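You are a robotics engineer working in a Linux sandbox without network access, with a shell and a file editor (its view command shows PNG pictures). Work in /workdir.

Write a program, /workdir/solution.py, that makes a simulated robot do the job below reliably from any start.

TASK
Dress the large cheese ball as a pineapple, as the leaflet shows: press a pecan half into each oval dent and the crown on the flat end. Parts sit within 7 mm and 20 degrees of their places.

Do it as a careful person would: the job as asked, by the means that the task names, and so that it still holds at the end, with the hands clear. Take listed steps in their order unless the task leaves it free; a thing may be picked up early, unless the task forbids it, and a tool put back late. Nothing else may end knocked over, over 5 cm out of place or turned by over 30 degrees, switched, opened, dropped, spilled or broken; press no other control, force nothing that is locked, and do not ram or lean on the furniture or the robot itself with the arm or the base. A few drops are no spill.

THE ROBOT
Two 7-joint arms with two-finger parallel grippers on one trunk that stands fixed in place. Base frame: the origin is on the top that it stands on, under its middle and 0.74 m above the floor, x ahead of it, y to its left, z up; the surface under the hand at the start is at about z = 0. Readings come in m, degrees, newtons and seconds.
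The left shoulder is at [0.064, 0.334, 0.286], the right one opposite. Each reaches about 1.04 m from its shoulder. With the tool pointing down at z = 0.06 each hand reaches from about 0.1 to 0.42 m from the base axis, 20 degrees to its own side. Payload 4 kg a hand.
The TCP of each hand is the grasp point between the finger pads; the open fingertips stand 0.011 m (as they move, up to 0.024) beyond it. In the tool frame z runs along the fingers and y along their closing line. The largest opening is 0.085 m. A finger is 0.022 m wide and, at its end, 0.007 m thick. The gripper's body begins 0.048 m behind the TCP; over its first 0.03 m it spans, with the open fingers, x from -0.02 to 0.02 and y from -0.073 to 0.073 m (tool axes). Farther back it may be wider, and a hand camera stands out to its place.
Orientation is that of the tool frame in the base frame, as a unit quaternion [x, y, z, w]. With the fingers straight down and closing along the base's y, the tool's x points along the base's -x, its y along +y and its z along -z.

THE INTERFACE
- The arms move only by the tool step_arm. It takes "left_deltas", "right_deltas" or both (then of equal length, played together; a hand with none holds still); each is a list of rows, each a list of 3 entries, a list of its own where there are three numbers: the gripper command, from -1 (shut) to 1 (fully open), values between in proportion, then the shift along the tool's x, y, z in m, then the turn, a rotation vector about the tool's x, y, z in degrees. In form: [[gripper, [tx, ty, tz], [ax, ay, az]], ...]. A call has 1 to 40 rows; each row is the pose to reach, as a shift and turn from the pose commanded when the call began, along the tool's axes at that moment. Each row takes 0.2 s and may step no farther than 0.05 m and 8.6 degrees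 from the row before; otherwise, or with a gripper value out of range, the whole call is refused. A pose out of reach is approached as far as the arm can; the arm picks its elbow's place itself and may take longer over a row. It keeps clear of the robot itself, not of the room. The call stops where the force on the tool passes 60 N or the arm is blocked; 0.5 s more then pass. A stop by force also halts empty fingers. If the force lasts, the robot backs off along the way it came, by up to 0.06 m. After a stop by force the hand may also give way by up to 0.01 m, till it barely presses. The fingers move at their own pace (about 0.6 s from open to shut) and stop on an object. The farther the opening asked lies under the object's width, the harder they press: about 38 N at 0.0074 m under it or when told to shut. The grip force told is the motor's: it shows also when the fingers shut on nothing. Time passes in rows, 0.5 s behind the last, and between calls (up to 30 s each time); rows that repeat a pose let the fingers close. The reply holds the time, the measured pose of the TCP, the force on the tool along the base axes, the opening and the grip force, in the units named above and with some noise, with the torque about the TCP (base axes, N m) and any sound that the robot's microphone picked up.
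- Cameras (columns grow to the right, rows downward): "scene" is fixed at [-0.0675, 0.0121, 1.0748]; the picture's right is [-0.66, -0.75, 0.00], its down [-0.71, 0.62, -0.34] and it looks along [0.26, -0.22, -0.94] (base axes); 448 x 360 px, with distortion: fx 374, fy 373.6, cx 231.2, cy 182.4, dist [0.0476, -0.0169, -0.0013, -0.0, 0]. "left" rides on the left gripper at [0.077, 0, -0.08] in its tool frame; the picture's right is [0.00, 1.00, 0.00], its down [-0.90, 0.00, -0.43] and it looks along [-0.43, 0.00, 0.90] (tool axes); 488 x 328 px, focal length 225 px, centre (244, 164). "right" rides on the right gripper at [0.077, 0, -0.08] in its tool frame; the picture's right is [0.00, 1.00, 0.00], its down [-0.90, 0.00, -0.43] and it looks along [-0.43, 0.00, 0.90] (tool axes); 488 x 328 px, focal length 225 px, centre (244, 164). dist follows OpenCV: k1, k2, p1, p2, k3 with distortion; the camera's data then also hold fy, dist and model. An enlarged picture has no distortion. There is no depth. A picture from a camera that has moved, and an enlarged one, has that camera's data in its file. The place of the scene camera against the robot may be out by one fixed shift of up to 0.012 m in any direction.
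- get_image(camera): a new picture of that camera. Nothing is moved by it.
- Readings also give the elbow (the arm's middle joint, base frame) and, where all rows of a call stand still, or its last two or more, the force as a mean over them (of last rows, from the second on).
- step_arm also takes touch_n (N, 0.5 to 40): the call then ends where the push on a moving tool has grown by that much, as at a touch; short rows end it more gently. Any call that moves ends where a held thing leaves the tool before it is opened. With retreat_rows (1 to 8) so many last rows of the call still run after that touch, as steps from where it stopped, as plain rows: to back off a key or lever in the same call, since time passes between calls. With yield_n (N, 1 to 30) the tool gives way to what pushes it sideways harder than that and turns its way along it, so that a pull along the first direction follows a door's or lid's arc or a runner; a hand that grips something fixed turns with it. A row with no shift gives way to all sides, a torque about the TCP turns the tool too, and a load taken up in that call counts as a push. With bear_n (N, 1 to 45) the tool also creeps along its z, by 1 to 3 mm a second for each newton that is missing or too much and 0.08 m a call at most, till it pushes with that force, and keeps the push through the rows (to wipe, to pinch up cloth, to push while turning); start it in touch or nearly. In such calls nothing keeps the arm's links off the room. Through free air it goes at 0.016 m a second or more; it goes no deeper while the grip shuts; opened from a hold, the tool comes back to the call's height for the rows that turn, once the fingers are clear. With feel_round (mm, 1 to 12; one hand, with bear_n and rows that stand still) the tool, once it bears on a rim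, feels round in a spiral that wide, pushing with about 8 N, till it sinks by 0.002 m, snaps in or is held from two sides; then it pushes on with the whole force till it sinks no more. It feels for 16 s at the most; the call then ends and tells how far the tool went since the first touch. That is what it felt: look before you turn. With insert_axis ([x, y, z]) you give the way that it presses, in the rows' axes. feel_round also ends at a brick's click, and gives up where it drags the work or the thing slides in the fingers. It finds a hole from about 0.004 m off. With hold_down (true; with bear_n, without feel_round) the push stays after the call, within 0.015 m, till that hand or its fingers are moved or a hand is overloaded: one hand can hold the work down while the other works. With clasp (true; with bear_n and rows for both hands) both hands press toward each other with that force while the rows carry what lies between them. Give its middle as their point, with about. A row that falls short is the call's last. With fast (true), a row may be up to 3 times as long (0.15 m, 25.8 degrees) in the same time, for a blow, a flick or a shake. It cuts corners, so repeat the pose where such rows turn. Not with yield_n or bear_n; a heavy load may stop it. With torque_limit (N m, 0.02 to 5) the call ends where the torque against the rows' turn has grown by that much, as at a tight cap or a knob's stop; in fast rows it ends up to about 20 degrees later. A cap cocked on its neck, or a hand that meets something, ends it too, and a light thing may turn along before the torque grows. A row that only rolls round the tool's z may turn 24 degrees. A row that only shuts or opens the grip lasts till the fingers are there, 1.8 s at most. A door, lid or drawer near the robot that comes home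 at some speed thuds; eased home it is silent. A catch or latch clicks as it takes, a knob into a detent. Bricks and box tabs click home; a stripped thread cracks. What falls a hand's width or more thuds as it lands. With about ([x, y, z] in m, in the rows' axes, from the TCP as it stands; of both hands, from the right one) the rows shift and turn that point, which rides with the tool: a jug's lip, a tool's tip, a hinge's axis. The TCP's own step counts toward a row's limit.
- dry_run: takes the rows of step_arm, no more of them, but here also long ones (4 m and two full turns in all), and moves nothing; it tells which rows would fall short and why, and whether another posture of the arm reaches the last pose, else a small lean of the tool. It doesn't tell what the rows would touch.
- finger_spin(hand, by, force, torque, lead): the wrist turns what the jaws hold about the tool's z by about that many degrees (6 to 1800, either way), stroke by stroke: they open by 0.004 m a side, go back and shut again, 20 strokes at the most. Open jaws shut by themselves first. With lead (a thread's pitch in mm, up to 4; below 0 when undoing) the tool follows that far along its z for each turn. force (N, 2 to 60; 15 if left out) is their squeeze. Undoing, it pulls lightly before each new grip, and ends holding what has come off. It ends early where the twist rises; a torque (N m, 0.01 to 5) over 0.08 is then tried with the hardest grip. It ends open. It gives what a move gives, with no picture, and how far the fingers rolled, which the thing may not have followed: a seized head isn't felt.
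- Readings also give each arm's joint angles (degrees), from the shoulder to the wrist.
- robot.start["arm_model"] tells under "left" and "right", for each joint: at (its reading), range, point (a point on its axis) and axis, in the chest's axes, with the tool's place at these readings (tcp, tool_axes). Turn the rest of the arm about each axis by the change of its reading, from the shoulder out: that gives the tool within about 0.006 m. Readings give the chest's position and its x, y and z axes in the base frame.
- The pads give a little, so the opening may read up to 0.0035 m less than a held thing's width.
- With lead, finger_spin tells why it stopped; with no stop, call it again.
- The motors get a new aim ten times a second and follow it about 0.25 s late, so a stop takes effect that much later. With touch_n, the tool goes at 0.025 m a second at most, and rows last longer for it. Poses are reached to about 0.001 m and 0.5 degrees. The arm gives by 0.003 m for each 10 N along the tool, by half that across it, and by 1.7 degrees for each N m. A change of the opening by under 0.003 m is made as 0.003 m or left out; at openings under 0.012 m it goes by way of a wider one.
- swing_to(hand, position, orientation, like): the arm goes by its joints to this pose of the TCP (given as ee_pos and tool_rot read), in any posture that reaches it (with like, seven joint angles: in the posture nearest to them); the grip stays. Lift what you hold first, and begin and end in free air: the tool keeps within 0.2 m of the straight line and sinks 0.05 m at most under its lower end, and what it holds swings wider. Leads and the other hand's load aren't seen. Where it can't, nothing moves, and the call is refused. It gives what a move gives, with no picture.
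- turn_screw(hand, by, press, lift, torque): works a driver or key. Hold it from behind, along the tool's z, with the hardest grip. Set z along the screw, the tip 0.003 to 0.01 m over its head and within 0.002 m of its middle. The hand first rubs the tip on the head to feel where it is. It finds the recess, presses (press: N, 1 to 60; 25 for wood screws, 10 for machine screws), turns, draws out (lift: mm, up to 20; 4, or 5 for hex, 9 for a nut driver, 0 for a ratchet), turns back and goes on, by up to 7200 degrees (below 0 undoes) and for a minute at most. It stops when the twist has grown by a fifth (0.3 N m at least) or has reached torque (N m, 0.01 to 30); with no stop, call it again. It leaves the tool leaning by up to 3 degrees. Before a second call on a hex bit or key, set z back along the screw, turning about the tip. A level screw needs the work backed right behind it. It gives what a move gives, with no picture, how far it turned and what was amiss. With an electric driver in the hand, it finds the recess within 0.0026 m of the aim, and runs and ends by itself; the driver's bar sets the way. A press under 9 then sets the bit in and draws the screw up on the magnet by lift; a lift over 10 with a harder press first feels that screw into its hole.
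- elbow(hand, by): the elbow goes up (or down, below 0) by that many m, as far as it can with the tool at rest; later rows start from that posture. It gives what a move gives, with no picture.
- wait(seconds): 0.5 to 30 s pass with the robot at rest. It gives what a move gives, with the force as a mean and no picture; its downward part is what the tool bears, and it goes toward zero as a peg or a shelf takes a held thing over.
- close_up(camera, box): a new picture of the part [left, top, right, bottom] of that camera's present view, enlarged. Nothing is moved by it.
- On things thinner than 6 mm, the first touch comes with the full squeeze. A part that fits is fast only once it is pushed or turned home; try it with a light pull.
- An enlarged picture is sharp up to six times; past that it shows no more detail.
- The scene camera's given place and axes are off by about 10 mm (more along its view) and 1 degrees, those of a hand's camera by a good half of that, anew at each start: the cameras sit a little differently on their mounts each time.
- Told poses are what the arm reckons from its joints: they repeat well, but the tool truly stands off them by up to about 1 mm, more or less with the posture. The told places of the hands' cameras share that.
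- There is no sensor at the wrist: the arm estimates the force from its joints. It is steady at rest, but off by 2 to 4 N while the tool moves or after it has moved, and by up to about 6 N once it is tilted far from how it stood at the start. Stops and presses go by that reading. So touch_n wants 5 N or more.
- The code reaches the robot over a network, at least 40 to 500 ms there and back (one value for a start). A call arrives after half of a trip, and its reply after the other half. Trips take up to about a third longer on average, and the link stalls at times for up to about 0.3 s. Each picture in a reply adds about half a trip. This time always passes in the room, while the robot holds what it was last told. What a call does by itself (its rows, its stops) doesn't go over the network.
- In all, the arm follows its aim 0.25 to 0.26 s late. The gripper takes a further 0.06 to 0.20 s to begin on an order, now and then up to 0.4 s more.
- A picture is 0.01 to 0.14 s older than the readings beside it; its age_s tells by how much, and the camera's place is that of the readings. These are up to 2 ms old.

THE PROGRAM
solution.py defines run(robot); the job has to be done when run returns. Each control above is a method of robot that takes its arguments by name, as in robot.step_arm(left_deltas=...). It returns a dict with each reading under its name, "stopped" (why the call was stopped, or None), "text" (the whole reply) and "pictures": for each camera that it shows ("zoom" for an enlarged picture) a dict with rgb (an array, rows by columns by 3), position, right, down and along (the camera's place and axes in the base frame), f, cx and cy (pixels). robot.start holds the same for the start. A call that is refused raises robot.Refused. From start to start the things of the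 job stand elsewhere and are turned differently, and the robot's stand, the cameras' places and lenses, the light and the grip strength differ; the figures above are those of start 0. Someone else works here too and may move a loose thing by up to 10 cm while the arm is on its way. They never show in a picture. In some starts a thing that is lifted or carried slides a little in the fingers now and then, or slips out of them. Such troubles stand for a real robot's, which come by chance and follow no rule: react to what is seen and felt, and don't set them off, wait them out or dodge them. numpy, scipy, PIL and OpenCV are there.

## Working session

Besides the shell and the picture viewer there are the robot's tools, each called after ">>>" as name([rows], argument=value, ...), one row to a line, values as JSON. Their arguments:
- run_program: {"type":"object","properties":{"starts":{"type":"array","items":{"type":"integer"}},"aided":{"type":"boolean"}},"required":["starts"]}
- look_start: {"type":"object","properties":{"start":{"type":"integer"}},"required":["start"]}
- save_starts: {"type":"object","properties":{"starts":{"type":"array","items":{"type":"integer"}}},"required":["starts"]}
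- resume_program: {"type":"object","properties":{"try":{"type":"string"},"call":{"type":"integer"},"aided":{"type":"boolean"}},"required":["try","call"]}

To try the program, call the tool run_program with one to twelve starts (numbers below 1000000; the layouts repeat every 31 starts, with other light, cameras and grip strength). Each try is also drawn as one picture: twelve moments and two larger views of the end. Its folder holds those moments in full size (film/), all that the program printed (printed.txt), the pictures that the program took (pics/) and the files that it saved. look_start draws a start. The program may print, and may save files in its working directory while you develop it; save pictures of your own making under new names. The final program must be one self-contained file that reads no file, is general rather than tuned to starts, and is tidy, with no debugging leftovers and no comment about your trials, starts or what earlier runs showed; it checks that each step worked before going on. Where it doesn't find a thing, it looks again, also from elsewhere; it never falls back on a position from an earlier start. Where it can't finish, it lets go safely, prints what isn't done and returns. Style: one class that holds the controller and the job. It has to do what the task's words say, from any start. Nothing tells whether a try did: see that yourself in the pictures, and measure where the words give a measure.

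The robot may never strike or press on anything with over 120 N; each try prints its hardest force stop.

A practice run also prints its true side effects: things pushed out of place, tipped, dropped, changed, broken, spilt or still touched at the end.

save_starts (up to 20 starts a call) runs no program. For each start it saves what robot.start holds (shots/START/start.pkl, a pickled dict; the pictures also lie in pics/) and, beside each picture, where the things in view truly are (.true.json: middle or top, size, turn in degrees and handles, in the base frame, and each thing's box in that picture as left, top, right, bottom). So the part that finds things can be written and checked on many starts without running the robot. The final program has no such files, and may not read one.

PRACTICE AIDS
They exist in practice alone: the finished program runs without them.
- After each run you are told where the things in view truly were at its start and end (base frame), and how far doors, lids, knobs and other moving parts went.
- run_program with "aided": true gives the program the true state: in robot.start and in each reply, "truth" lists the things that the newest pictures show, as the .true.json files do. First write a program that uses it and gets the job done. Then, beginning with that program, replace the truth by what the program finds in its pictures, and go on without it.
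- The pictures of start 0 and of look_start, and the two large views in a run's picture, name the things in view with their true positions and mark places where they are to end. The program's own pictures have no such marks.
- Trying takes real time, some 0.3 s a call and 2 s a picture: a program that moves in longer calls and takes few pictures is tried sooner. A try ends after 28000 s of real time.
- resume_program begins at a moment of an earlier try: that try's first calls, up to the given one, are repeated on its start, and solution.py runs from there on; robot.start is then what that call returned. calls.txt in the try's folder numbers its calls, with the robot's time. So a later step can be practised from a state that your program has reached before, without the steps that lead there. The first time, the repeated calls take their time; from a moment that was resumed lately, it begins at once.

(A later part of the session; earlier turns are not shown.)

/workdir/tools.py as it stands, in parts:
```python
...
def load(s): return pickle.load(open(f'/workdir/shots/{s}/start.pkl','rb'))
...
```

```bash
cd /workdir && cat src/50_job.py src/90_run.py
```

```text
    # ------------------------------------------------------------------ the pecans

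    def seating_plan(self, hand, index):
        """A plan to hold a pecan into a dent; the fingers lean off its normal only where the arm needs that."""
        place, axes = self.pecan_place(index)
        if index in STEEP:  # a little downhill, so that the upper finger keeps off the next row
            place = place - np.copysign(0.0015, axes[2, 1]) * axes[:, 1]
        plans = []
        for lean in (0,) if self.held else (0, 4, 8, 12, 16):
            for leaning in [self.held["grip"]["leaning"]] if self.held else self.leanings(lean):
                for grip in self.plain_grips(leaning):
                    tool = self.placed((place, axes), grip["pose"])
                    plan = self.plan(hand, [self.backed(tool, 0.045), tool], 0.022)
                    if plan:
                        plans.append(dict(plan, lean=lean, leaning=leaning, cost=plan["cost"] + 0.25 * lean))
            if any(plan["gap"] > 0.015 or plan["lean"] < lean for plan in plans):
                break
        return self.cheapest(plans)

    def seating_plans(self, index):
        """The plans of the hands that are about equally fit for this dent."""
        plans = [plan for plan in (self.seating_plan(hand, index) for hand in self.hands) if plan]
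        if not plans:
            raise Setback("the dent is out of reach")
        awkward = [plan["lean"] + 400 * max(0, 0.015 - plan["gap"]) for plan in plans]
        return [plan for plan, score in zip(plans, awkward) if score < min(awkward) + 3]

    def seating_grips(self, plans, gaps=(0.006,)):
        return [dict(grip, hand=plan["hand"]) for plan in plans for grip in self.plain_grips(plan["leaning"], gaps)]

    def choose_pecan(self, index, hands):
        """The loose pecan to try next. Those near the platter, which both hands reach, are kept for last."""
        def order(pecan):
            if self.lies_on_ball(pecan):
                off = [np.linalg.norm(pecan - self.pecan_place(dent)[0]) for dent in range(len(DENTS))]
                waiting = min(off) < 0.008 and np.argmin(off) != index
                return self.tries_at(pecan) + (2 if waiting else -2)
            reaching = [hand for hand in hands if np.linalg.norm(pecan - self.chain[hand]["point"][1]) < 0.7]
            return (self.tries_at(pecan) + 0.7 * (not reaching) + 0.15 * (self.active not in reaching)
                    - 0.5 * np.linalg.norm(pecan - self.platter[0]))

        def fewest_tries():
            return min(map(self.tries_at, self.pecans), default=4)

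        patience = 2 if len(self.pecans) + len(self.filled) >= len(DENTS) else 0
        while fewest_tries() > patience and self.look_further():
            pass
        if fewest_tries() in (4, 9):
            self.ground[:] = UNSEEN
            while fewest_tries() > 2 and self.look_further(0.28):
                pass
        if not self.pecans:
            raise Setback("no loose pecan is seen")
        return min(self.pecans, key=order)

    def shift_pecan(self, pecan, plans):
        """Turn a pecan over, or lay it flat where it can be taken for one of these seating plans."""
        pose = pecan["pose"]
        upside_down = pose[1][2, 2] < 0
        if abs(pose[1][2, 1]) > 0.85:
            plan = self.taking_plan(pecan, self.edge_grips(pose))
        else:
            plan = upside_down and pecan["flat"] and self.taking_plan(pecan, self.flipping_grips())
        side = FLIP if upside_down and not plan else np.eye(3)
        plan = plan or self.taking_plan(pecan, self.shifting_grips(side))
        if not plan:
            if self.to_crown(pose[0] + 0.05 * UP) < 0.1 and not self.crowned:
                return self.shift_crown(self.measure_crown(), self.crowning_ways())
            raise Setback("no grip fits the pecan")
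        self.take(plan, pecan)
        grips = self.flipping_grips() if side is FLIP else self.seating_grips(plans)
        self.put_down(lambda spot: self.taking_plan({"solid": PECAN, "pose": self.placed(spot, (0.0045 * UP, side))},
                                                    grips))

    def pecan_place(self, index):
        return self.backed(self.on_ball(DENTS[index]), -0.0045)

    def is_seated(self, pose, index):
        """Whether a pecan at this pose lies well within what is allowed."""
        place, axes = self.pecan_place(index)
        turned = min(self.twist(pose[1], axes @ self.turn("z", yaw)) for yaw in (0, 180))
        return np.linalg.norm(pose[0] - place) < 0.0052 and turned < 13

    def press_home(self, plan, index, pecan):
        """From hovering, press on the pecan in a dent with the shut fingertips, and check that it stays.

        One that stays in a steep dent sticks already.
        """
        hand, (hover, (_, axes)) = plan["hand"], plan["poses"]
        if index not in STEEP:
            normal = self.on_ball(DENTS[index])[1][:, 2]
            top = pecan[0] + 0.0045 * normal - self.tip_reach(0) * axes[:, 2], axes
            self.set_opening(hand, 0)
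            felt = self.press(hand, top, normal, np.arange(0.005, -0.0061, -0.001), 5, 0.0035)
            self.withdraw(hand, hover)
            self.set_opening(hand, 0.03)
            if not felt or not self.pecan_in(hand, index):
                raise Setback("the pecan did not stay in its dent")
        self.filled.add(index)
        self.forget_pecan(pecan[0])

    def pecan_in(self, hand, index):
        """The pose of the pecan that the hand's camera sees well seated in a dent, dome up, or None."""
        dent, place = self.on_ball(DENTS[index]), self.pecan_place(index)
        sighting = self.sight(self.photo(hand, place[0], 0.028), PECAN, place[0], 0.012)
        if not sighting or sighting["grooves"] < 0.04:
            return None
        pose, misfit = self.fit_solid(PECAN, [sighting], place, dent, True)
        return pose if misfit < 0.9 and self.is_seated(pose, index) else None

    def hover_at_ball(self, planner):
        """Go to the first pose of a plan; if the platter has moved, measure it and plan anew. Gives the plan."""
        for again in (False, True):
            plan = planner()
            if not plan:
                raise Setback("that place on the ball is out of reach")
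            self.go(plan)
            if again or self.platter_stands(self.photo(plan["hand"])):
                return plan
            self.locate_platter()

    def pecan_between_fingers(self, hand, index):
        """Where the pecan at a dent shows, in the dent's frame."""
        place, axes = self.pecan_place(index)
        sighting = self.sight(self.photo(hand, place, 0.028), PECAN, place, 0.012)
        if not sighting:
            raise Setback("no pecan shows between the fingers")
        eye, ray = (sighting["eye"] - place) @ axes, sighting["ray"] @ axes
        return eye - ray * eye[2] / ray[2]

    def lay_in(self, hand, index, tool, force):
        """Press the held pecan into its dent and open the fingers a little; tells whether it stays there.

        If it does not stick it slides onto the lower finger; then it is gripped again.
        """
        axes, held = self.on_ball(DENTS[index])[1], self.held
        self.press(hand, tool, axes[:, 2], PECAN_STEPS, force, 0.0008 + 0.0003 * force)
        touching, before = self.pose(hand)[0], self.pecan_between_fingers(hand, index)
        self.held = None
        self.glide(hand, opening=self.state[hand + "_grip_width"] + 0.004, rest=8, within=0.012)
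        along, across, _ = self.pecan_between_fingers(hand, index) - before
        if abs(across) < 0.0009 and abs(along) < 0.002:
            return True
        self.glide(hand, (touching + along * axes[:, 0] - 0.0003 * axes[:, 2], tool[1]), rest=2, within=0.012)
        self.grasp(hand, held["grip"]["width"])
        self.held = held
        self.glide(hand, (tool[0] + PECAN_STEPS[0] * axes[:, 2], tool[1]), step=0.003, rest=0, within=0.012)
        return False

    def seat_pecan(self, index):
        """Lay the held pecan into its dent, let go and press it home."""
        hand = self.held["hand"]
        plan = self.hover_at_ball(lambda: self.seating_plan(hand, index))
        hover, tool = plan["poses"]
        if not any(self.lay_in(hand, index, tool, force) for force in (2.5, 2.5, 2, 3.5) * 2):
            raise Setback("the pecan does not stick")
        self.glide(hand, self.backed(self.aim[hand], 0.009), step=0.003, rest=0, within=0.012)
        self.withdraw(hand, hover)
        pecan = self.pecan_in(hand, index)
        if not pecan:
            raise Setback("the pecan does not lie well in its dent")
        self.press_home(plan, index, pecan)

    def fill_dent(self, index):
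        """One try to fill a dent; it may end with a pecan only brought into a better place."""
        if self.holds(PECAN):
            return self.seat_pecan(index)
        plans = self.seating_plans(index)
        self.tried.append(self.choose_pecan(index, [plan["hand"] for plan in plans]))
        pecan = self.inspect(PECAN, self.tried[-1])
        place = self.tried[-1] = pecan["pose"][0]
        if any(self.is_seated(pecan["pose"], other) for other in self.filled):
            return self.forget_pecan(place)
        if self.is_seated(pecan["pose"], index):
            plan = self.cheapest(plans)
            self.go(plan)
            return self.press_home(plan, index, pecan["pose"])
        ready = pecan["flat"] and pecan["pose"][1][2, 2] > 0
        plan = ready and self.taking_plan(pecan, self.seating_grips(plans, (0.006, 0.0035, 0.002)))
        if plan:
            self.take(plan, pecan, for_ball=True)
            self.seat_pecan(index)
        elif not ready or self.tries_at(place) > 1 or all(map(self.tries_at, self.pecans)):
            self.shift_pecan(pecan, plans)

    def firm_up(self, index):
        """Press a seated pecan once more, since the fingers may have loosened it while laying its neighbours."""
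        self.holds(None)
        hand = min(self.seating_plans(index), key=lambda plan: plan["cost"] + 3 * (plan["hand"] != self.active))["hand"]
        self.set_opening(hand, 0.03)
        plan = self.hover_at_ball(lambda: self.seating_plan(hand, index))
        pecan = self.pecan_in(hand, index)
        self.filled.discard(index)
        if not pecan:
            raise Setback("a pecan has left its place")
        self.press_home(plan, index, pecan)

    def look_over(self):
        """Look at the seated pecans from both sides and from above, and go to those that seem out of place."""
        doubtful = set(self.filled)
        for side in (1, 0, -1):
            place, axes = self.on_ball((-45, 30 * side, 50, 0, -25 * side))
            hand = self.look_at(place, 0.2, self.hands, normal=axes[:, 2], lean=24)
            doubtful -= {index for index in doubtful
                         if hand and np.sign(DENTS[index][1]) == side and self.pecan_in(hand, index)}
        for index in sorted(doubtful):
            self.attempt(self.firm_up, index)
        return not doubtful

    # ------------------------------------------------------------------ the crown

    def crowning_plan(self, hand, slant, roll):
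        """A plan to hold the crown onto the flat end in this grip, and to draw the open fingers back."""
        seat, plans = self.on_ball(SEAT), []
        normal = seat[1][:, 2]
        for side in (180, 165, 195, 150, 210, 130, 230):
            tool = _, axes = self.placed(self.backed(seat, -0.059), self.crown_grip(roll, slant, side))
            before = tool[0] + 0.015 * normal, axes
            poses = [(before[0] + 0.02 * normal + 0.03 * UP, axes), before, tool, before, self.backed(before, 0.065)]
            plan = self.over_platter(self.finger_room(tool, 2 * TUFT_RADIUS, 0.008)) and self.plan(hand, poses, 0.07)
            if plan:
                plans.append(dict(plan, cost=plan["cost"] + abs(side - 180) / 50))
        return self.cheapest(plans)

    def crowning_ways(self):
        """What crowning costs for each hand, slant and roll in which it can be done."""
        plans = {way: self.crowning_plan(*way) for way in product(self.hands, SLANTS, (0, 180))}
        return {way: 0.5 * plan["cost"] for way, plan in plans.items() if plan}

    def crown_taking_plan(self, crown, ways):
        return self.taking_plan(crown, [dict(grip, hand=hand, later=ways[hand, slant, roll])
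                                        for grip in self.crown_grips(crown["pose"]) for hand, slant, roll in ways
                                        if (slant, roll) == (grip["slant"], grip["roll"])])

    def shift_crown(self, crown, ways):
        """Bring the crown to a free spot from which it can be taken to the ball in one of these ways."""
        plan = self.taking_plan(crown, self.crown_grips(crown["pose"]))
        if not plan:
            raise Setback("no grip fits the crown")
        self.take(plan, crown)
        resting = (0.06 * UP, np.eye(3)) if plan["grip"]["slant"] <= 60 else (TUFT_RADIUS * UP, crown["pose"][1])
        self.put_down(lambda spot: all(np.linalg.norm(spot[0] - pecan) > 0.12 for pecan in self.pecans)
                      and self.crown_taking_plan({"solid": CROWN, "pose": self.placed(spot, resting)}, ways))

    def measure_crown(self):
        """Inspect the crown, after a search if its place is not known."""
        for distance in (0.42, 0.34):
            if self.crown is None:
                self.note_crown(self.photo("scene"))
            while self.crown is None and self.look_further(distance):
                pass
            if self.crown:
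                crown = self.inspect(CROWN, self.crown[0])
                self.crown = crown["pose"]
                return crown
            self.ground[:] = UNSEEN
        raise Setback("the crown is not seen")

    def crown_error(self):
        """How far the crown is from the middle of the flat end; infinite unless it stands on that."""
        seat = self.on_ball(SEAT)
        offset = (self.backed(self.crown, 0.03)[0] - seat[0]) @ seat[1]
        on_seat = abs(offset[2] - 0.029) < 0.008 and self.angle(self.crown[1][:, 2], seat[1][:, 2]) < 9
        return np.linalg.norm(offset[:2]) if on_seat else np.inf

    def press_crown(self):
        """Press the held crown onto the flat end, and keep pushing while the fingers open."""
        hand, grip = self.held["hand"], self.held["grip"]
        _, before, tool, _, clear = self.hover_at_ball(
            lambda: self.crowning_plan(hand, grip["slant"], grip["roll"]))["poses"]
        seat = self.on_ball(SEAT)
        normal = seat[1][:, 2]
        self.glide(hand, before)
        if not self.press(hand, tool, normal, CROWN_STEPS, 3):
            raise Setback("the crown did not meet the flat end")
        self.held, self.crown = None, (seat[0] + 0.059 * normal, seat[1])
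        further = self.aim[hand][0] - 0.001 * normal, tool[1]
        self.glide(hand, further, opening=0.07, step=0.001, rest=3, within=0.012)
        self.glide(hand, before, step=0.003, within=0.012)
        self.withdraw(hand, clear)

    def put_on_crown(self, tries):
        """One try to put the crown on; it counts once the crown is seen to stay there."""
        if self.holds(CROWN):
            return self.press_crown()
        crown, allowed = self.measure_crown(), min(0.004 + 0.0003 * tries, 0.006)
        if allowed < self.crown_error() < 0.015:
            self.locate_platter()
            self.crown = crown["pose"]
        if self.crown_error() <= allowed:
            self.crowned = True
            return
        ways = self.crowning_ways()
        plan = self.crown_taking_plan(crown, ways)
        if plan:
            self.take(plan, crown, for_ball=True)
            self.press_crown()
        else:
            self.shift_crown(crown, ways)

    # ------------------------------------------------------------------ the job

    def has_time(self):
        return self.state["t"] < self.deadline

    def get_bearings(self):
        views = [self.as_view(camera, picture) for camera, picture in self.robot.start["pictures"].items()]
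        self.find_leaflet(views)
        self.find_platter(views)
        for view in views:
            if view["camera"] in HANDS:
                self.take_note(view)
            self.note_crown(view)
        while self.crown is None and self.look_further(0.42):
            pass

    def recover(self):
        """After a setback: get clear of the work and, if the hand was at the platter, look that over."""
        hand = self.active
        pose = self.aim[hand] = self.pose(hand)
        if self.to_low_things(self.backed(pose, -0.02)[0]) < 0.025:
            if not self.held and self.is_holding(hand):
                self.set_opening(hand, min(self.state[hand + "_grip_width"] + 0.007, FULL_OPENING))
            self.withdraw(hand, *self.way_to(pose)[1::-1])
        if self.calibrated and self.to_platter_rim(pose[0]) < 0.04 and self.has_time():
            self.locate_platter()

    def attempt(self, step, *arguments):
        """Run a step and give its result; after a setback, make ready for the next one."""
        for action in (lambda: step(*arguments), self.recover, self.recover, self.recover):
            try:
                return action()
            except (Setback, ValueError, self.robot.Refused) as setback:
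                print(f"Setback: {setback}.")

    def fill_dents(self):
        for index in range(len(DENTS)):
            for _ in range(15):
                if index not in self.filled and self.has_time():
                    self.attempt(self.fill_dent, index)

    def crown_ball(self):
        self.crowned, self.deadline = False, self.state["t"] + TIME_FOR_CROWN
        for tries in range(20):
            if not self.crowned and self.has_time():
                self.attempt(self.put_on_crown, tries)

    def finish(self):
        """Empty the hand, take it away and tell what is not done."""
        for _ in range(3):
            self.attempt(self.holds, None)
        self.attempt(self.park, self.active)
        empty = [index + 1 for index in range(len(DENTS)) if index not in self.filled]
        if empty:
            print(f"Not done: no pecan sits in dents {empty}.")
        if not self.crowned:
            print("Not done: the crown does not sit on the flat end.")

    def dress(self):
        self.get_bearings()
        for _ in range(3):
            if not self.calibrated:
                self.attempt(self.calibrate)
        self.fill_dents()
        for index in sorted(self.filled):
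            self.attempt(self.firm_up, index)
        for _ in range(3):
            self.fill_dents()
            self.crown_ball()
            self.attempt(self.holds, None)
            self.deadline = self.state["t"] + TIME_FOR_REPAIRS
            if self.attempt(self.look_over):
                break
        self.finish()


def run(robot):
    PineappleDresser(robot).dress()
```

```bash
cd /workdir && cat dev12.py; cat dev5.py; cat mk.sh; cat dev_log.py | head -80
```

```text
class E(D):
    keep=False
    def fill_dents(s):
        for index in (10,11,12,13):
            for _ in range(8):
                if index not in s.filled and s.has_time(): s.attempt(s.fill_dent,index)
            s.mon('placed%d'%index)
    def mon(s,tag):
        T=[]
        for cam in ('scene',s.active,OTHER[s.active]):
            s.robot.get_image(camera=cam); T+=s.robot.truth or []
        b=[t for t in T if t['name']=='large cheese ball']; out='????'
        if b:
            out=''
            b=b[0]; keep=s.platter; s.platter=(np.r_[b['centre'][:2],0],s.turn('z',b['yaw']))
            P=np.array([t['centre'] for t in T if t['name']=='pecan half']).reshape(-1,3)
            for i in (10,11,12,13):
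                c,R=s.pecan_place(i); e=np.linalg.norm(P-c,axis=1).min() if len(P) else 1
                low=[p for p in P if p[2]<.035 and abs((p-c)@s.platter[1][:,0])<.02 and np.linalg.norm((p-c)[:2])<.07]
                out+='O' if e<.008 else ('x' if low else '?')
            s.platter=keep; out+=' ball %s %s'%(b['centre'][:2],b['yaw'])
        s.say('      mon',tag,out)
    k=0; v=0
    def grasp(s,hand,width):
        if width>.04:
            s.k+=1; s.v=(s.k+int(s.robot.start['left_ee_pos'][0]*1e4))%2; width+=[0,.0018][s.v]
        super().grasp(hand,width); s.say('   grasp %.1f asked %.1f'%(width*1e3,s.opening[hand]*1e3),s.state[hand+'_grip_width'],s.state[hand+'_grip_force'])
    def press_crown(s):
        s.mon('before'); s.say('PRESS_CROWN variant',s.v,'slant',s.held['grip']['slant']); super().press_crown(); s.mon('after')
    def crown_error(s):
        s.say('CROWN ON' if super().crown_error()<.02 else 'CROWN OFF'); return np.inf
def run(robot):
    so=sys.stdout; sys.stdout=open('log.txt','w'); t0=time.time(); d=E(robot); d.deadline=450
    global TIME_FOR_CROWN
    TIME_FOR_CROWN=600
    try:
        d.get_bearings(); d.attempt(d.calibrate); d.fill_dents()
        for k in range(0):
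            if 0 in d.filled: d.attempt(d.firm_up,0); d.mon('tap')
        d.crown_ball()
    except Exception: traceback.print_exc(file=sys.stdout); traceback.print_exc(file=so)
    d.say('end real',time.time()-t0,'cpu',time.process_time()); sys.stdout.close(); sys.stdout=so
def run(robot):
    so=sys.stdout; sys.stdout=open('log.txt','w'); t0=time.time(); d=D(robot); d.deadline=2400
    global TIME_FOR_CROWN, TIME_FOR_REPAIRS
    TIME_FOR_CROWN=600; TIME_FOR_REPAIRS=300
    try: d.dress()
    except Exception: traceback.print_exc(file=sys.stdout); traceback.print_exc(file=so)
    d.say('end real',time.time()-t0,'cpu',time.process_time()); f=d.final(); d.say('FINAL',f); sys.stdout.close(); sys.stdout=so
    print('filled',len(d.filled),'crowned',d.crowned,'t',d.state['t'],f)
#!/bin/bash
cd /workdir; cat src/[0-8]*.py > sol_core.py; cat sol_core.py dev_base.py dev_log.py $1 > solution.py; python3 -c "import ast;ast.parse(open('solution.py').read())"
def tp(t):
    return t and (t['centre'],t['yaw'],t['tilt'])
class D(Dev):
    def say(s,*a): print('[%d c%d p%d]'%(s.state['t'],s.robot.calls,s.robot.n),*a,flush=True)
    def fit_rims(s,traced,hands=()):
        m=super().fit_rims(traced,hands); s.say('fit',[len(r[0]) for v,r in traced],round(m,2),s.place_of(s.platter),*[(h,(s.mount_error[h][:3]*1e3).round(1),np.degrees(s.mount_error[h][3:]).round(2)) for h in hands], tp(s.near(s.platter[0],'large cheese ball'))); return m
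    def inspect(s,solid,near):
        s.say('inspect','pecan' if solid is PECAN else 'crown',near.round(3),'hints',len(s.pecans))
        t=super().inspect(solid,near); p,R=t['pose']
        s.say('   ->',p.round(4),'yaw %.0f tilt %.0f'%(s.heading(R[:,0 if solid is PECAN else 2]),s.angle(R[:,2],UP)),'flat',t['flat'],'mis %.2f'%t['misfit'],np.round([x['grooves'] for x in t['sightings']],3),'true',tp(s.near(p,'pecan half' if solid is PECAN else 'pineapple crown')))
        return t
    def look_further(s,d=.36):
        r=super().look_further(d); s.say('look_further',r,len(s.pecans)); return r
    def take(s,plan,thing,for_ball=False):
        g=plan['grip']; R=plan['poses'][-1][1]
        s.say('take',plan['hand'],'cost %.1f gap %.4f w %.4f tilt %.0f'%(g['cost'],g['gap'],g['width'],s.angle(-R[:,2],UP)),'clear %.3f'%plan['gap'],g.get('slant',''))
        super().take(plan,thing,for_ball); s.log(plan['hand'],'    lifted')
    def put_down(s,*a):
        s.say('put_down'); super().put_down(*a); s.say('   at',s.aim[s.active][0])
    rec=None
    def glide(s,hand,*p,**k):
        super().glide(hand,*p,**k)
        if s.rec is not None: s.rec.append((s.pose(hand)[0],np.array(s.state[hand+'_contact_force'])))
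    def press(s,hand,pose,normal,heights,force,lag=.006):
        s.rec=[]; r=None
        try: r=super().press(hand,pose,normal,heights,force,lag); return r
        finally:
            rec,s.rec=s.rec,None; F=np.array([f@normal for p,f in rec]); F0=np.median(F[:3]) if rec else 0
            s.say('   press',hand,r,'lean %.0f'%s.angle(-pose[1][:,2],normal),'F0 %.1f'%F0,' '.join('%.1f:%.1f'%(1e3*(p-pose[0])@normal,f-F0) for (p,_),f in list(zip(rec,F))[-7:]))
    def pecan_between_fingers(s,hand,index):
        r=super().pecan_between_fingers(hand,index); s.btw.append((r[:2]*1e3).round(1)); return r
    def lay_in(s,hand,index,tool,force):
        s.btw=[]; r=None
        try: r=super().lay_in(hand,index,tool,force); return r
        finally: s.say('   lay_in',index,r,*s.btw,'w',s.state[hand+'_grip_width'])
    def look_over(s): s.say('=== look_over'); r=super().look_over(); s.say('   filled',len(s.filled),r); return r
    def fit_solid(s,solid,sightings,first,floor=None,flat=False):
        r=super().fit_solid(solid,sightings,first,floor,flat); s.lastfit=r,sightings; return r
    def pecan_in(s,hand,index):
        s.lastfit=None; r=super().pecan_in(hand,index); c,R=s.backed(s.on_ball(DENTS[index]),-.0045); msg=''
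        if s.lastfit:
            (p,A),m=s.lastfit[0]; msg='err %s yaw %.0f mis %.2f gr %.3f'%(((p-c)@R*1e3).round(1),s.heading(R.T@A[:,0]),m,s.lastfit[1][0]['grooves'])
        t=s.near(c); b=s.near(c,'large cheese ball')
        if t and b:
            keep=s.platter; s.platter=(np.r_[b['centre'][:2],0],s.turn('z',b['yaw'])); c2,R2=s.backed(s.on_ball(DENTS[index]),-.0045); s.platter=keep
            msg+=' TRUE err %s yaw %.0f tilt %.0f'%(((t['centre']-c2)@R2*1e3).round(0),(t['yaw']-s.heading(R2[:,0])+90)%180-90,t['tilt']-s.angle(R2[:,2],UP))
        s.say('   in',index,bool(r),msg); return r
    def match_platter(s,view,reach):
        b=s.place_of(s.platter); r=super().match_platter(view,reach); d=s.place_of(s.platter)-b
        s.say('   match',r,(d*[1e3,1e3,1]).round(1)); return r
    def fill_dent(s,i): s.say('=== dent',i); super().fill_dent(i)
    def park(s,h,w=None): s.say('park',h); super().park(h,w)
    def crown_error(s):
        r=super().crown_error(); c=s.near(s.platter[0],'pineapple crown'); b=s.near(s.platter[0],'large cheese ball'); m=''
        if c and b:
            keep=s.platter; s.platter=(np.r_[b['centre'][:2],0],s.turn('z',b['yaw'])); seat=s.on_ball(SEAT); s.platter=keep
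            m=((c['centre']-seat[0])@seat[1]*1e3).round(0),c['tilt']
        s.say('   crown error %.1f'%(1e3*r),'TRUE',m); return r
    def locate_platter(s): s.say('locate_platter'); super().locate_platter()
    def firm_up(s,i): s.say('=== firm',i); super().firm_up(i)
    def put_on_crown(s,i): s.say('=== crown',i); super().put_on_crown(i)
    def route(s,h,g):
        t=time.process_time(); r=super().route(h,g); t=time.process_time()-t
        if r is None or t>3: s.say('   route',h,r and len(r),'%.1fs'%t,np.degrees(s.joints(h)).round(),np.degrees(g).round())
        return r
    def attempt(s,step,*a):
        def f(*a):
            try: return step(*a)
            except ValueError: traceback.print_exc(file=sys.stdout); raise
        return super().attempt(f,*a)
    def final(s):
        T={}
        for cam in ('scene',):
            s.robot.get_image(camera=cam)
        tr=s.robot.truth
        if not tr: return ''
        b=s.near(s.platter[0],'large cheese ball')
        if not b: return 'ball hidden'
        s.platter=(np.r_[b['centre'][:2],0],s.turn('z',b['yaw'])); out=[]
        for i in range(14):
```

```bash
cd /workdir && for d in runs/056_start*; do echo $d; grep -h "Setback" $d/log.txt | sed 's/^ *[0-9.]* *//' | sort | uniq -c | sort -rn | head -6; done; grep -h "grasp" runs/056_start0/log.txt | head -30
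```

```text
runs/056_start0
      1 Setback: it slipped out of the fingers.
runs/056_start11
      2 Setback: it slipped out of the fingers.
      1 Setback: the fingers met something.
runs/056_start13
      2 Setback: it slipped out of the fingers.
runs/056_start14
      4 Setback: the crown did not meet the flat end.
      1 Setback: the fingers closed on nothing.
runs/056_start26
runs/056_start3
      1 Setback: no grip fits the pecan.
runs/056_start6
      1 Setback: the fingers closed on nothing.
      1 Setback: the crown did not meet the flat end.
runs/056_start7
      1 Setback: the fingers closed on nothing.
runs/056_start8
      2 Setback: the right hand did not arrive: stopped in row 4 (right hand): the held thing left the tool; the commanded pose is now the measured one.
      1 Setback: the fingers closed on nothing.
runs/056_start9
      3 Setback: the crown did not meet the flat end.
      1 Setback: the fingers closed on nothing.
[92 c49 p22]    grasp 18.1 asked 13.5 0.0166 10.5
[121 c69 p25]    grasp 18.1 asked 13.5 0.0166 10.8
[169 c103 p35]    grasp 18.1 asked 13.5 0.0166 10.2
[235 c146 p50]    grasp 18.1 asked 13.5 0.0166 13.3
[283 c181 p61]    grasp 18.1 asked 13.5 0.0166 11.4
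[340 c217 p72]    grasp 54.0 asked 49.4 0.0536 11.5
[397 c257 p84]    grasp 55.8 asked 51.2 0.0533 4.8
[455 c299 p96]    grasp 54.0 asked 49.4 0.0529 10.5
[500 c325 p108]    grasp 55.8 asked 51.2 0.0536 4.9
[549 c360 p120]    grasp 54.0 asked 49.4 0.0536 10.3
[595 c393 p132]    grasp 55.8 asked 51.2 0.0533 5.6
[651 c434 p144]    grasp 54.0 asked 49.4 0.0529 9.0
[701 c470 p156]    grasp 55.8 asked 49.9 0.0518 5.3
[754 c509 p168]    grasp 54.0 asked 49.4 0.0518 6.3
[805 c546 p180]    grasp 55.8 asked 49.9 0.0518 6.0
[863 c588 p192]    grasp 54.0 asked 49.4 0.0518 7.6
[919 c629 p204]    grasp 55.8 asked 49.9 0.0526 6.1
```

```bash
cd /workdir && for s in 14 9 6; do echo == $s; grep -n -B7 -A3 "did not meet" runs/056_start$s/log.txt | cut -c1-200 | head -45; done
```

```text
== 14
95-[406 c282 p87] CROWN ON
96-[406 c282 p87] take right cost 0.3 gap 0.0120 w 0.0540 tilt 47 clear 0.020 15
97-[425 c290 p88]    grasp 55.8 asked 51.2 0.0533 3.5
98-    lifted dev [-0.4  0.7 -0.8] F [ 1.1 -1.5 -0.1] w 0.0533 gf 3.4 
99-[427 c294 p91]       mon before OOOO ball [0.401, -0.23] -89.0
100-[427 c294 p91] PRESS_CROWN variant 1 slant 15
101-[460 c320 p92]    press right False lean 15 F0 1.5 -3.9:2.4 -4.2:2.1 -4.9:2.7 -5.7:2.9 -6.5:2.9 -6.8:2.4 -7.8:2.9
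102:Setback: the crown did not meet the flat end.
103-recover dev [0.1 0.4 0.7] F [ 1.9 -1.4 -4.1] w 0.0527 gf 3.3 
104-[462 c322 p92] locate_platter
105-[467 c325 p93]    match True [0. 0. 0.]
106-[470 c328 p95]    match True [0. 0. 0.]
107-[483 c334 p97]    match True [0. 0. 0.]
108-[483 c335 p98] fit [121, 59, 43] 0.97 [  0.402   -0.2292 -88.2361] ([0.401, -0.23, 0.029], -89.0, 0)
109-[483 c335 p98] === crown 2
110-[483 c338 p101]       mon before OOOO ball [0.401, -0.23] -89.0
111-[483 c338 p101] PRESS_CROWN variant 1 slant 15
112-[525 c366 p102]    press right False lean 15 F0 1.0 -4.5:-1.0 -6.2:-1.4 -6.2:-1.4 -7.2:-0.8 -7.2:-0.8 -7.6:1.9 -7.7:1.9
113:Setback: the crown did not meet the flat end.
114-recover dev [-0.   1.   0.7] F [ 3.1 -1.9 -2.2] w 0.0527 gf 2.9 
115-[527 c368 p102] locate_platter
116-[532 c371 p103]    match True [0. 0. 0.]
117-[535 c374 p105]    match True [0. 0. 0.]
118-[545 c378 p107]    match True [0. 0. 0.]
119-[545 c379 p108] fit [94, 93, 60] 0.56 [  0.4014  -0.2291 -88.6681] ([0.401, -0.23, 0.029], -89.0, 0)
120-[545 c379 p108] === crown 3
121-[545 c382 p111]       mon before OOOO ball [0.401, -0.23] -89.0
122-[545 c382 p111] PRESS_CROWN variant 1 slant 15
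123-[585 c409 p112]    press right False lean 15 F0 0.7 -5.9:0.2 -5.9:0.2 -6.9:0.2 -6.9:0.2 -7.8:-0.3 -7.8:-0.4 -8.1:2.9
124:Setback: the crown did not meet the flat end.
125-recover dev [0.7 0.4 0.5] F [ 1.4 -2.7 -3.4] w 0.0527 gf 3.1 
126-[587 c411 p112] locate_platter
127-[591 c414 p113]    match True [0. 0. 0.]
128-[594 c417 p115]    match True [0. 0. 0.]
129-[604 c421 p117]    match True [0. 0. 0.]
130-[604 c422 p118] fit [96, 92, 48] 0.53 [  0.4016  -0.2292 -88.6372] ([0.401, -0.23, 0.029], -89.0, 0)
131-[604 c422 p118] === crown 4
132-[604 c425 p121]       mon before OOOO ball [0.401, -0.23] -89.0
133-[604 c425 p121] PRESS_CROWN variant 1 slant 15
134-[643 c452 p122]    press right False lean 15 F0 1.0 -4.7:-1.3 -5.9:0.3 -6.0:0.4 -7.7:0.4 -7.7:0.5 -8.3:0.8 -8.5:1.3
135:Setback: the crown did not meet the flat end.
136-recover dev [0.6 0.  0.1] F [ 4.  -1.9 -1.3] w 0.0527 gf 3.2 
137-[645 c454 p122] locate_platter
138-[649 c457 p123]    match True [0. 0. 0.]
== 9
173-[758 c520 p155] CROWN ON
174-[758 c520 p155] take right cost 0.0 gap 0.0120 w 0.0540 tilt 57 clear 0.016 0
175-[770 c526 p156]    grasp 55.8 asked 51.2 0.0536 3.6
176-    lifted dev [ 0.  -0.2  0.5] F [ 2.9 -2.5  0.8] w 0.0536 gf 4.0 
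177-[772 c530 p159]       mon before OOOx ball [0.277, -0.209] -90.0
178-[772 c530 p159] PRESS_CROWN variant 1 slant 0
179-[807 c556 p160]    press right False lean 0 F0 2.5 -3.0:2.0 -3.7:2.7 -5.0:2.8 -5.4:2.0 -6.2:2.2 -6.6:1.9 -6.8:1.7
180:Setback: the crown did not meet the flat end.
181-recover dev [-0.3  0.2  1.6] F [ 1.7 -6.9 -4.2] w 0.0532 gf 3.9 
182-[809 c558 p160] locate_platter
183-[817 c562 p161]    match True [0. 0. 0.]
184-[821 c566 p163]    match True [0. 0. 0.]
185-[838 c573 p165]    match True [0. 0. 0.]
186-[838 c574 p166] fit [143, 87, 50] 0.46 [  0.2758  -0.209  -90.7866] ([0.276, -0.21, 0.029], -90.0, 0)
187-[838 c574 p166] === crown 8
188-[838 c577 p169]       mon before OOOx ball [0.276, -0.21] -90.0
189-[838 c577 p169] PRESS_CROWN variant 1 slant 0
190-[879 c605 p170]    press right False lean 0 F0 1.9 -5.0:0.6 -5.0:0.6 -6.3:-0.4 -6.3:-0.6 -6.4:1.9 -6.5:1.7 -7.6:1.7
191:Setback: the crown did not meet the flat end.
192-recover dev [-0.5 -0.3  0.8] F [ 4.  -1.3 -3.6] w 0.0532 gf 3.3 
193-[882 c607 p170] locate_platter
194-[890 c611 p171]    match True [0. 0. 0.]
195-[893 c614 p173]    match True [0. 0. 0.]
196-[897 c617 p175]    match True [0. 0. 0.]
197-[897 c618 p176] fit [157, 113, 83] 0.52 [  0.2758  -0.2085 -90.5824] ([0.276, -0.21, 0.029], -90.0, 0)
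198-[897 c618 p176] === crown 9
199-[897 c621 p179]       mon before OOOx ball [0.276, -0.21] -90.0
200-[897 c621 p179] PRESS_CROWN variant 1 slant 0
201-[938 c649 p180]    press right False lean 0 F0 1.0 -4.6:-0.4 -5.6:-0.4 -5.6:-0.4 -6.4:-0.1 -7.4:0.4 -7.4:0.4 -7.7:2.4
202:Setback: the crown did not meet the flat end.
203-recover dev [0.  0.1 0.7] F [-0.5 -4.6 -3.4] w 0.0528 gf 2.9 
204-[940 c651 p180] end real 1357.9786894321442 cpu 48.664406443
== 6
63-[283 c185 p62] CROWN OFF
64-[283 c185 p62] take right cost 0.3 gap 0.0120 w 0.0540 tilt 14 clear 0.020 15
65-[297 c191 p63]    grasp 54.0 asked 49.4 0.0524 3.6
66-    lifted dev [ 0.4 -0.1  0.3] F [-0.8 -0.1 -0.4] w 0.0524 gf 4.0 
67-[298 c195 p66]       mon before OOOO ball [0.364, -0.215] -92.0
68-[298 c195 p66] PRESS_CROWN variant 0 slant 15
69-[335 c222 p67]    press right False lean 15 F0 2.8 -3.2:1.2 -4.3:1.2 -4.7:1.7 -5.4:0.8 -5.8:1.4 -6.7:0.5 -7.1:1.0
70:Setback: the crown did not meet the flat end.
71-recover dev [0.3 0.1 1.5] F [ 1.9  0.3 -3.5] w 0.052 gf 4.2 
72-[338 c224 p67] locate_platter
73-[343 c227 p68]    match True [0. 0. 0.]
```

```bash
cd /workdir && for s in 0 11 13 8 7; do echo == $s; grep -n -B5 -A2 "Setback" runs/056_start$s/log.txt | cut -c1-170 | head -40; done
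```

```text
== 0
97-[441 c293 p95] CROWN ON
98-[441 c293 p95]    crown error 2.7 TRUE (array([-5.,  0., 48.]), 60)
99-[441 c293 p95] CROWN ON
100-[441 c293 p95] take right cost 0.6 gap 0.0120 w 0.0540 tilt 24 clear 0.020 30
101-[455 c299 p96]    grasp 54.0 asked 49.4 0.0529 10.5
102:Setback: it slipped out of the fingers.
103-recover dev [0. 0. 0.] F [ 0.3  0.9 -1.2] w 0.049 gf 0.1 stopped in row 5 (right hand): the held thing left the tool; the commanded pose is now the measured one
104-[456 c300 p96] locate_platter
== 11
27-[139 c71 p30] take left cost 0.0 gap 0.0060 w 0.0181 tilt 0 clear 0.068 
28-[142 c72 p30] park right
29-[161 c81 p31]    grasp 18.1 asked 13.5 0.0165 16.9
30-    lifted dev [0.1 0.3 0.4] F [ 0.3  1.  -0.5] w 0.0165 gf 16.5 
31-  SWING DEVIATES call 83 left from [ 20.   19.6   1.3 130.3  -1.   30.1 -64.1] like [ 65.2  32.4 -14.2 108.4  53.5  46.1 -49.6] got [ 26.4  22.2  -0.5 125.7   5.7  34.
32:Setback: it slipped out of the fingers.
33-recover dev [0. 0. 0.] F [-0.3  0.9 -0.6] w 0.0117 gf 0.1 stopped (left hand): the held thing left the tool; the commanded pose is now the measured one
34-[165 c83 p31] === dent 11
--
51-[267 c143 p48]    grasp 18.1 asked 13.5 0.0167 15.4
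52-    lifted dev [-0.1 -0.6 -0.1] F [ 0.4 -0.7 -0.6] w 0.0167 gf 15.5 
53-[296 c156 p49]    press left True lean 8 F0 0.7 5.5:0.1 3.6:0.0 2.4:-0.0 1.3:0.2 0.7:-0.8 0.6:-0.8 -0.0:2.8
54-[307 c163 p51]    grasp 18.1 asked 12.2 0.0147 13.9
55-[308 c164 p51]    lay_in 12 None [-2.   1.6] [-3.1  4.6] w 0.0108
56:Setback: it slipped out of the fingers.
57-recover dev [0. 0. 0.] F [ 0.6  0.1 -0.3] w 0.0108 gf 0.0 stopped in row 3 (left hand): the held thing left the tool; the commanded pose is now the measured one
58-[311 c166 p51] locate_platter
--
62-[325 c176 p57] fit [100, 67, 24] 0.59 [  0.3824  -0.1246 -89.8849] ([0.382, -0.127, 0.029], -90.0, 0)
63-[325 c176 p57] === dent 12
64-[325 c176 p57] inspect pecan [0.329 0.178 0.008] hints 10
65-[339 c183 p61]    -> [0.3298 0.1838 0.013 ] yaw -15 tilt 0 flat True mis 0.53 [0.096 0.106 0.109] true ([0.33, 0.183, 0.013], 165.0, 0)
66-[339 c183 p61] take left cost 1.2 gap 0.0020 w 0.0181 tilt 8 clear 0.066 
67:Setback: the fingers met something.
68-recover dev [0. 0. 0.] F [-0.1 -0.3 -3.4] w 0.02 gf 0.7 stopped in row 2 (left hand): the force on the tool changed by as much as was asked; the commanded pose now lie
69-[355 c190 p62] === dent 12
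== 13
17-[76 c35 p16] park left
18-[99 c44 p19]    -> [ 0.4154 -0.5566  0.0045] yaw 122 tilt 0 flat True mis 0.18 [0.122 0.133] true ([0.415, -0.556, 0.005], 123.0, 0)
19-[99 c44 p19] take right cost 0.0 gap 0.0060 w 0.0181 tilt 0 clear 0.060 
20-[109 c50 p20]    grasp 18.1 asked 13.5 0.0165 10.6
21-    lifted dev [0.1 0.  0.7] F [-0.3 -0.6  0.2] w 0.0165 gf 9.9 
22:Setback: it slipped out of the fingers.
23-recover dev [0. 0. 0.] F [ 1.5  0.8 -1.2] w 0.0132 gf 0.1 stopped (right hand): the held thing left the tool; the commanded pose is now the measured one
24-[114 c52 p20] === dent 10
--
88-[405 c257 p81] CROWN ON
89-[405 c257 p81]    crown error 0.7 TRUE (array([-2., -1., 48.]), 60)
90-[405 c257 p81] CROWN ON
91-[405 c257 p81] take right cost 2.0 gap 0.0120 w 0.0540 tilt 16 clear 0.020 75
92-[421 c265 p82]    grasp 55.8 asked 49.9 0.0528 5.8
93:Setback: it slipped out of the fingers.
94-recover dev [0. 0. 0.] F [-1.4  1.2 -1.1] w 0.0495 gf 0.1 stopped in row 5 (right hand): the held thing left the tool; the commanded pose is now the measured one
95-[422 c266 p82] locate_platter
== 8
46-[226 c148 p49]    press left True lean 0 F0 -3.5 7.0:0.0 5.4:-0.0 4.3:1.3 2.9:1.9 1.8:2.3 1.4:2.8
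47-[231 c153 p51]    grasp 18.1 asked 13.5 0.0163 13.7
48-[232 c154 p51]    lay_in 12 False [-1.   0.8] [-0.9  2.4] w 0.0163
49-[239 c159 p51]    press left True lean 0 F0 -3.3 6.8:-0.2 4.9:0.0 4.4:0.9 2.7:2.9 1.8:2.7
50-[255 c170 p53]    lay_in 12 None [-1.2  2. ] [-1.7  6.9] w 0.0092
51:Setback: the fingers closed on nothing.
52-recover dev [-0.2  2.1  2.8] F [ 2.  -1.3 -0.8] w 0.0092 gf 1.1 
53-[258 c172 p53] locate_platter
--
121-[520 c354 p115]    crown error 2.4 TRUE (array([ 3., -1., 48.]), 60)
122-[520 c354 p115] CROWN ON
123-[520 c354 p115]    crown error 2.4 TRUE (array([ 3., -1., 48.]), 60)
124-[520 c354 p115] CROWN ON
125-[520 c354 p115] take right cost 0.0 gap 0.0120 w 0.0540 tilt 55 clear 0.020 0
126:Setback: the right hand did not arrive: stopped in row 4 (right hand): the held thing left the tool; the commanded pose is now the measured one.
127-recover dev [0. 0. 0.] F [ 0.6 -0.8  0.3] w 0.0514 gf 0.1 stopped in row 4 (right hand): the held thing left the tool; the commanded pose is now the measured one
128-[537 c363 p116] locate_platter
--
206-[789 c558 p186]    crown error 3.0 TRUE (array([-0., -0., 48.]), 60)
207-[789 c558 p186] CROWN ON
208-[789 c558 p186]    crown error 3.0 TRUE (array([-0., -0., 48.]), 60)
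209-[789 c558 p186] CROWN ON
210-[789 c558 p186] take right cost 0.0 gap 0.0120 w 0.0540 tilt 57 clear 0.020 0
211:Setback: the right hand did not arrive: stopped in row 4 (right hand): the held thing left the tool; the commanded pose is now the measured one.
212-recover dev [0. 0. 0.] F [0.  0.6 0.2] w 0.0533 gf 3.2 stopped in row 4 (right hand): the held thing left the tool; the commanded pose is now the measured one
213-[809 c568 p187] locate_platter
== 7
37-[193 c99 p36]    -> [0.2702 0.252  0.0128] yaw 170 tilt 0 flat True mis 0.32 [0.107 0.054] true ([0.271, 0.252, 0.013], 171.0, 0)
38-[193 c99 p36] === dent 11
39-[193 c99 p36] inspect pecan [ 0.12  -0.089  0.008] hints 8
40-[203 c104 p39]    -> [ 0.121  -0.0881  0.0047] yaw 75 tilt 0 flat True mis 0.38 [0.126 0.128] true ([0.122, -0.088, 0.005], 76.0, 0)
41-[203 c104 p39] take left cost 0.0 gap 0.0060 w 0.0181 tilt 0 clear 0.016 
42:Setback: the fingers closed on nothing.
43-recover dev [ 0.  -0.2 -0.4] F [ 0.8  2.2 -1.3] w 0.0087 gf 0.0 
44-[228 c118 p40] === dent 11
```

```bash
cd /workdir && ls runs/056_start14 | head -20; ls runs/056_start14/film | head; grep -h FINAL runs/053_start*/log.txt | cut -c1-400; cat dev_base.py | head -70
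```

```text
calls.txt
film
film.png
log.txt
pics
printed.txt
solution.py
00_0s.png
01_55s.png
02_105s.png
03_141s.png
04_218s.png
05_332s.png
06_474s.png
07_575s.png
08_696s.png
09_773s.png
[497 c285 p83] FINAL 36/0 32/0 69/2 67/0 3/1 53/1 36/0 70/2 40/5 67/5 2/1 82/1 34/6 81/6 crown (array([ 2., -3., 48.]), 60)
[585 c321 p89] FINAL 37/0 35/0 70/1 70/0 2/1 56/1 36/1 71/2 42/5 70/5 3/0 48/2 33/6 63/5 crown (array([-0., -1., 48.]), 60)
[480 c260 p73] FINAL 34/1 34/1 68/1 71/1 1/0 35/3 34/1 35/0 44/4 69/7 2/0 2/1 36/5 42/8 crown (array([-0., -4., 48.]), 60)
[342 c207 p56] FINAL 37/1 34/1 68/1 69/1 2/0 36/2 35/2 34/1 42/4 69/6 2/1 2/0 34/5 44/7 crown (array([ 1.,  7., 49.]), 60)
[436 c266 p67] FINAL 35/1 34/1 69/2 70/1 1/0 36/3 35/1 36/0 43/4 69/6 2/0 2/1 35/5 43/8 crown (array([ 1.,  1., 49.]), 60)
[647 c342 p94] FINAL 39/1 36/1 73/1 70/1 4/0 57/2 45/3 73/1 41/4 71/6 33/2 48/10 31/5 63/17 crown (array([-1., -3., 48.]), 60)
[642 c277 p69] FINAL 35/1 33/1 69/0 69/1 2/0 53/2 35/2 69/1 42/4 68/6 2/1 81/0 35/5 81/7 crown (array([ 1.,  1., 48.]), 60)
[374 c232 p80] FINAL 35/1 34/1 70/1 70/1 1/0 54/2 44/3 69/1 43/4 69/6 35/2 82/0 35/5 82/7 crown (array([-1.,  1., 48.]), 60)

import pickle, sys, time, traceback
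np.set_printoptions(suppress=True,precision=4,linewidth=160)
class Spy:
    def __init__(s,r): s.r=r; s.start=r.start; s.Refused=r.Refused; s.n=0; s.truth=r.start.get('truth'); s.pic=None; s.calls=0
    def __getattr__(s,k):
        def f(**a):
            o=getattr(s.r,k)(**a); s.calls+=1
            if o.get('pictures'):
                s.truth=o.get('truth'); s.pic=list(o['pictures'].values())[0]; s.n+=1
            if 'sound' in o['text'].lower() or 'thud' in o['text'].lower(): print('   SOUND',[l for l in o['text'].split('\n') if 'sound' in l.lower() or 'thud' in l.lower()])
            return o
        return f
class Dev(PineappleDresser):
    keep=True
    def __init__(s,robot): super().__init__(Spy(robot))
    def photo(s,camera,point=None,radius=None):
        v=super().photo(camera,point,radius); v['n']=s.robot.n; v['truth']=s.robot.truth
        if s.keep:
            p=dict(s.robot.pic); p['rgb']=cv2.imencode('.png',p['rgb'])[1]
            pickle.dump(dict(pic=p,camera=camera,point=point,radius=radius,truth=s.robot.truth,mount=dict(s.mount_error),platter=s.platter,leaflet=s.leaflet,filled=set(s.filled),wood=dict(s.wood),state={k:v for k,v in s.state.items() if k not in('pictures','truth','text','arm_model')},call=s.robot.calls),open('v%03d.pkl'%s.robot.n,'wb'))
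        return v
    def swing(s,h,pose,q):
        q0=s.joints(h)
        try: super().swing(h,pose,q)
        finally:
            dq=np.degrees(s.joints(h)-q)
            if np.abs(dq).max()>15: print('  SWING DEVIATES call',s.robot.calls,h,'from',np.degrees(q0).round(1),'like',np.degrees(q).round(1),'got',np.degrees(s.joints(h)).round(1),pose[0])
    def log(s,h,tag=''):
        o=s.state; p,R=s.pose(h)
        print(tag,'dev',((s.aim[h][0]-p)@R*1e3).round(1),'F',(np.array(o[h+'_contact_force'])@R).round(1),'w',o[h+'_grip_width'],'gf',o[h+'_grip_force'],o['stopped'] or '')
    def near(s,p,name='pecan half'):
        T=[t for t in s.robot.truth or [] if t['name']==name]
        if not T: return None
        return min(T,key=lambda t:np.linalg.norm(np.array(t['centre'])-p))
```

```bash
cd /workdir && python3 - <<'E'
import json,glob
for f in sorted(glob.glob('shots/*/pics/*scene*.true.json'))[:40]:
    T=json.load(open(f))
    T=T if isinstance(T,list) else T.get('things',T)
    from collections import Counter
    print(f.split('/')[1],dict(Counter(t['name'] for t in T)))
E
```

```text
0 {'large cheese ball': 1, 'pecan half': 12, 'pineapple crown': 1, 'pecan board': 1, 'leaflet': 1}
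1 {'large cheese ball': 1, 'pecan half': 13, 'pineapple crown': 1, 'leaflet': 1}
10 {'large cheese ball': 1, 'pecan half': 13, 'pineapple crown': 1, 'leaflet': 1}
11 {'large cheese ball': 1, 'pecan half': 14, 'pineapple crown': 1}
12 {'large cheese ball': 1, 'pecan half': 14, 'pineapple crown': 1}
13 {'large cheese ball': 1, 'pecan half': 14, 'pineapple crown': 1}
14 {'large cheese ball': 1, 'pecan half': 12, 'pineapple crown': 1, 'leaflet': 1, 'pecan board': 1}
15 {'large cheese ball': 1, 'pecan half': 14, 'pineapple crown': 1}
16 {'large cheese ball': 1, 'pecan half': 13, 'pineapple crown': 1, 'pecan board': 1}
17 {'large cheese ball': 1, 'pecan half': 14, 'pineapple crown': 1}
18 {'large cheese ball': 1, 'pecan half': 14, 'pineapple crown': 1}
19 {'large cheese ball': 1, 'pecan half': 12, 'pineapple crown': 1, 'pecan board': 1, 'leaflet': 1}
2 {'large cheese ball': 1, 'pecan half': 8, 'pineapple crown': 1, 'pecan board': 2, 'leaflet': 1}
20 {'large cheese ball': 1, 'pecan half': 14, 'pineapple crown': 1}
21 {'large cheese ball': 1, 'pecan half': 12, 'pineapple crown': 1, 'leaflet': 1, 'pecan board': 1}
22 {'large cheese ball': 1, 'pecan half': 14, 'pineapple crown': 1}
23 {'large cheese ball': 1, 'pecan half': 13, 'pineapple crown': 1, 'pecan board': 1}
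24 {'large cheese ball': 1, 'pecan half': 14, 'pineapple crown': 1}
25 {'large cheese ball': 1, 'pecan half': 13, 'pineapple crown': 1, 'leaflet': 1}
26 {'large cheese ball': 1, 'pecan half': 14, 'pineapple crown': 1}
27 {'large cheese ball': 1, 'pecan half': 11, 'pineapple crown': 1, 'pecan board': 2, 'leaflet': 1}
28 {'large cheese ball': 1, 'pecan half': 14, 'pineapple crown': 1}
29 {'large cheese ball': 1, 'pecan half': 11, 'pineapple crown': 1, 'leaflet': 1, 'pecan board': 2}
3 {'large cheese ball': 1, 'pecan half': 12, 'pineapple crown': 1, 'leaflet': 1, 'pecan board': 1}
30 {'large cheese ball': 1, 'pecan half': 14, 'pineapple crown': 1}
4 {'large cheese ball': 1, 'pecan half': 14, 'pineapple crown': 1}
5 {'large cheese ball': 1, 'pecan half': 14, 'pineapple crown': 1}
6 {'large cheese ball': 1, 'pecan half': 14, 'pineapple crown': 1}
7 {'large cheese ball': 1, 'pecan half': 14, 'pineapple crown': 1}
8 {'large cheese ball': 1, 'pecan half': 12, 'pineapple crown': 1, 'pecan board': 1, 'leaflet': 1}
9 {'large cheese ball': 1, 'pecan half': 14, 'pineapple crown': 1}
```

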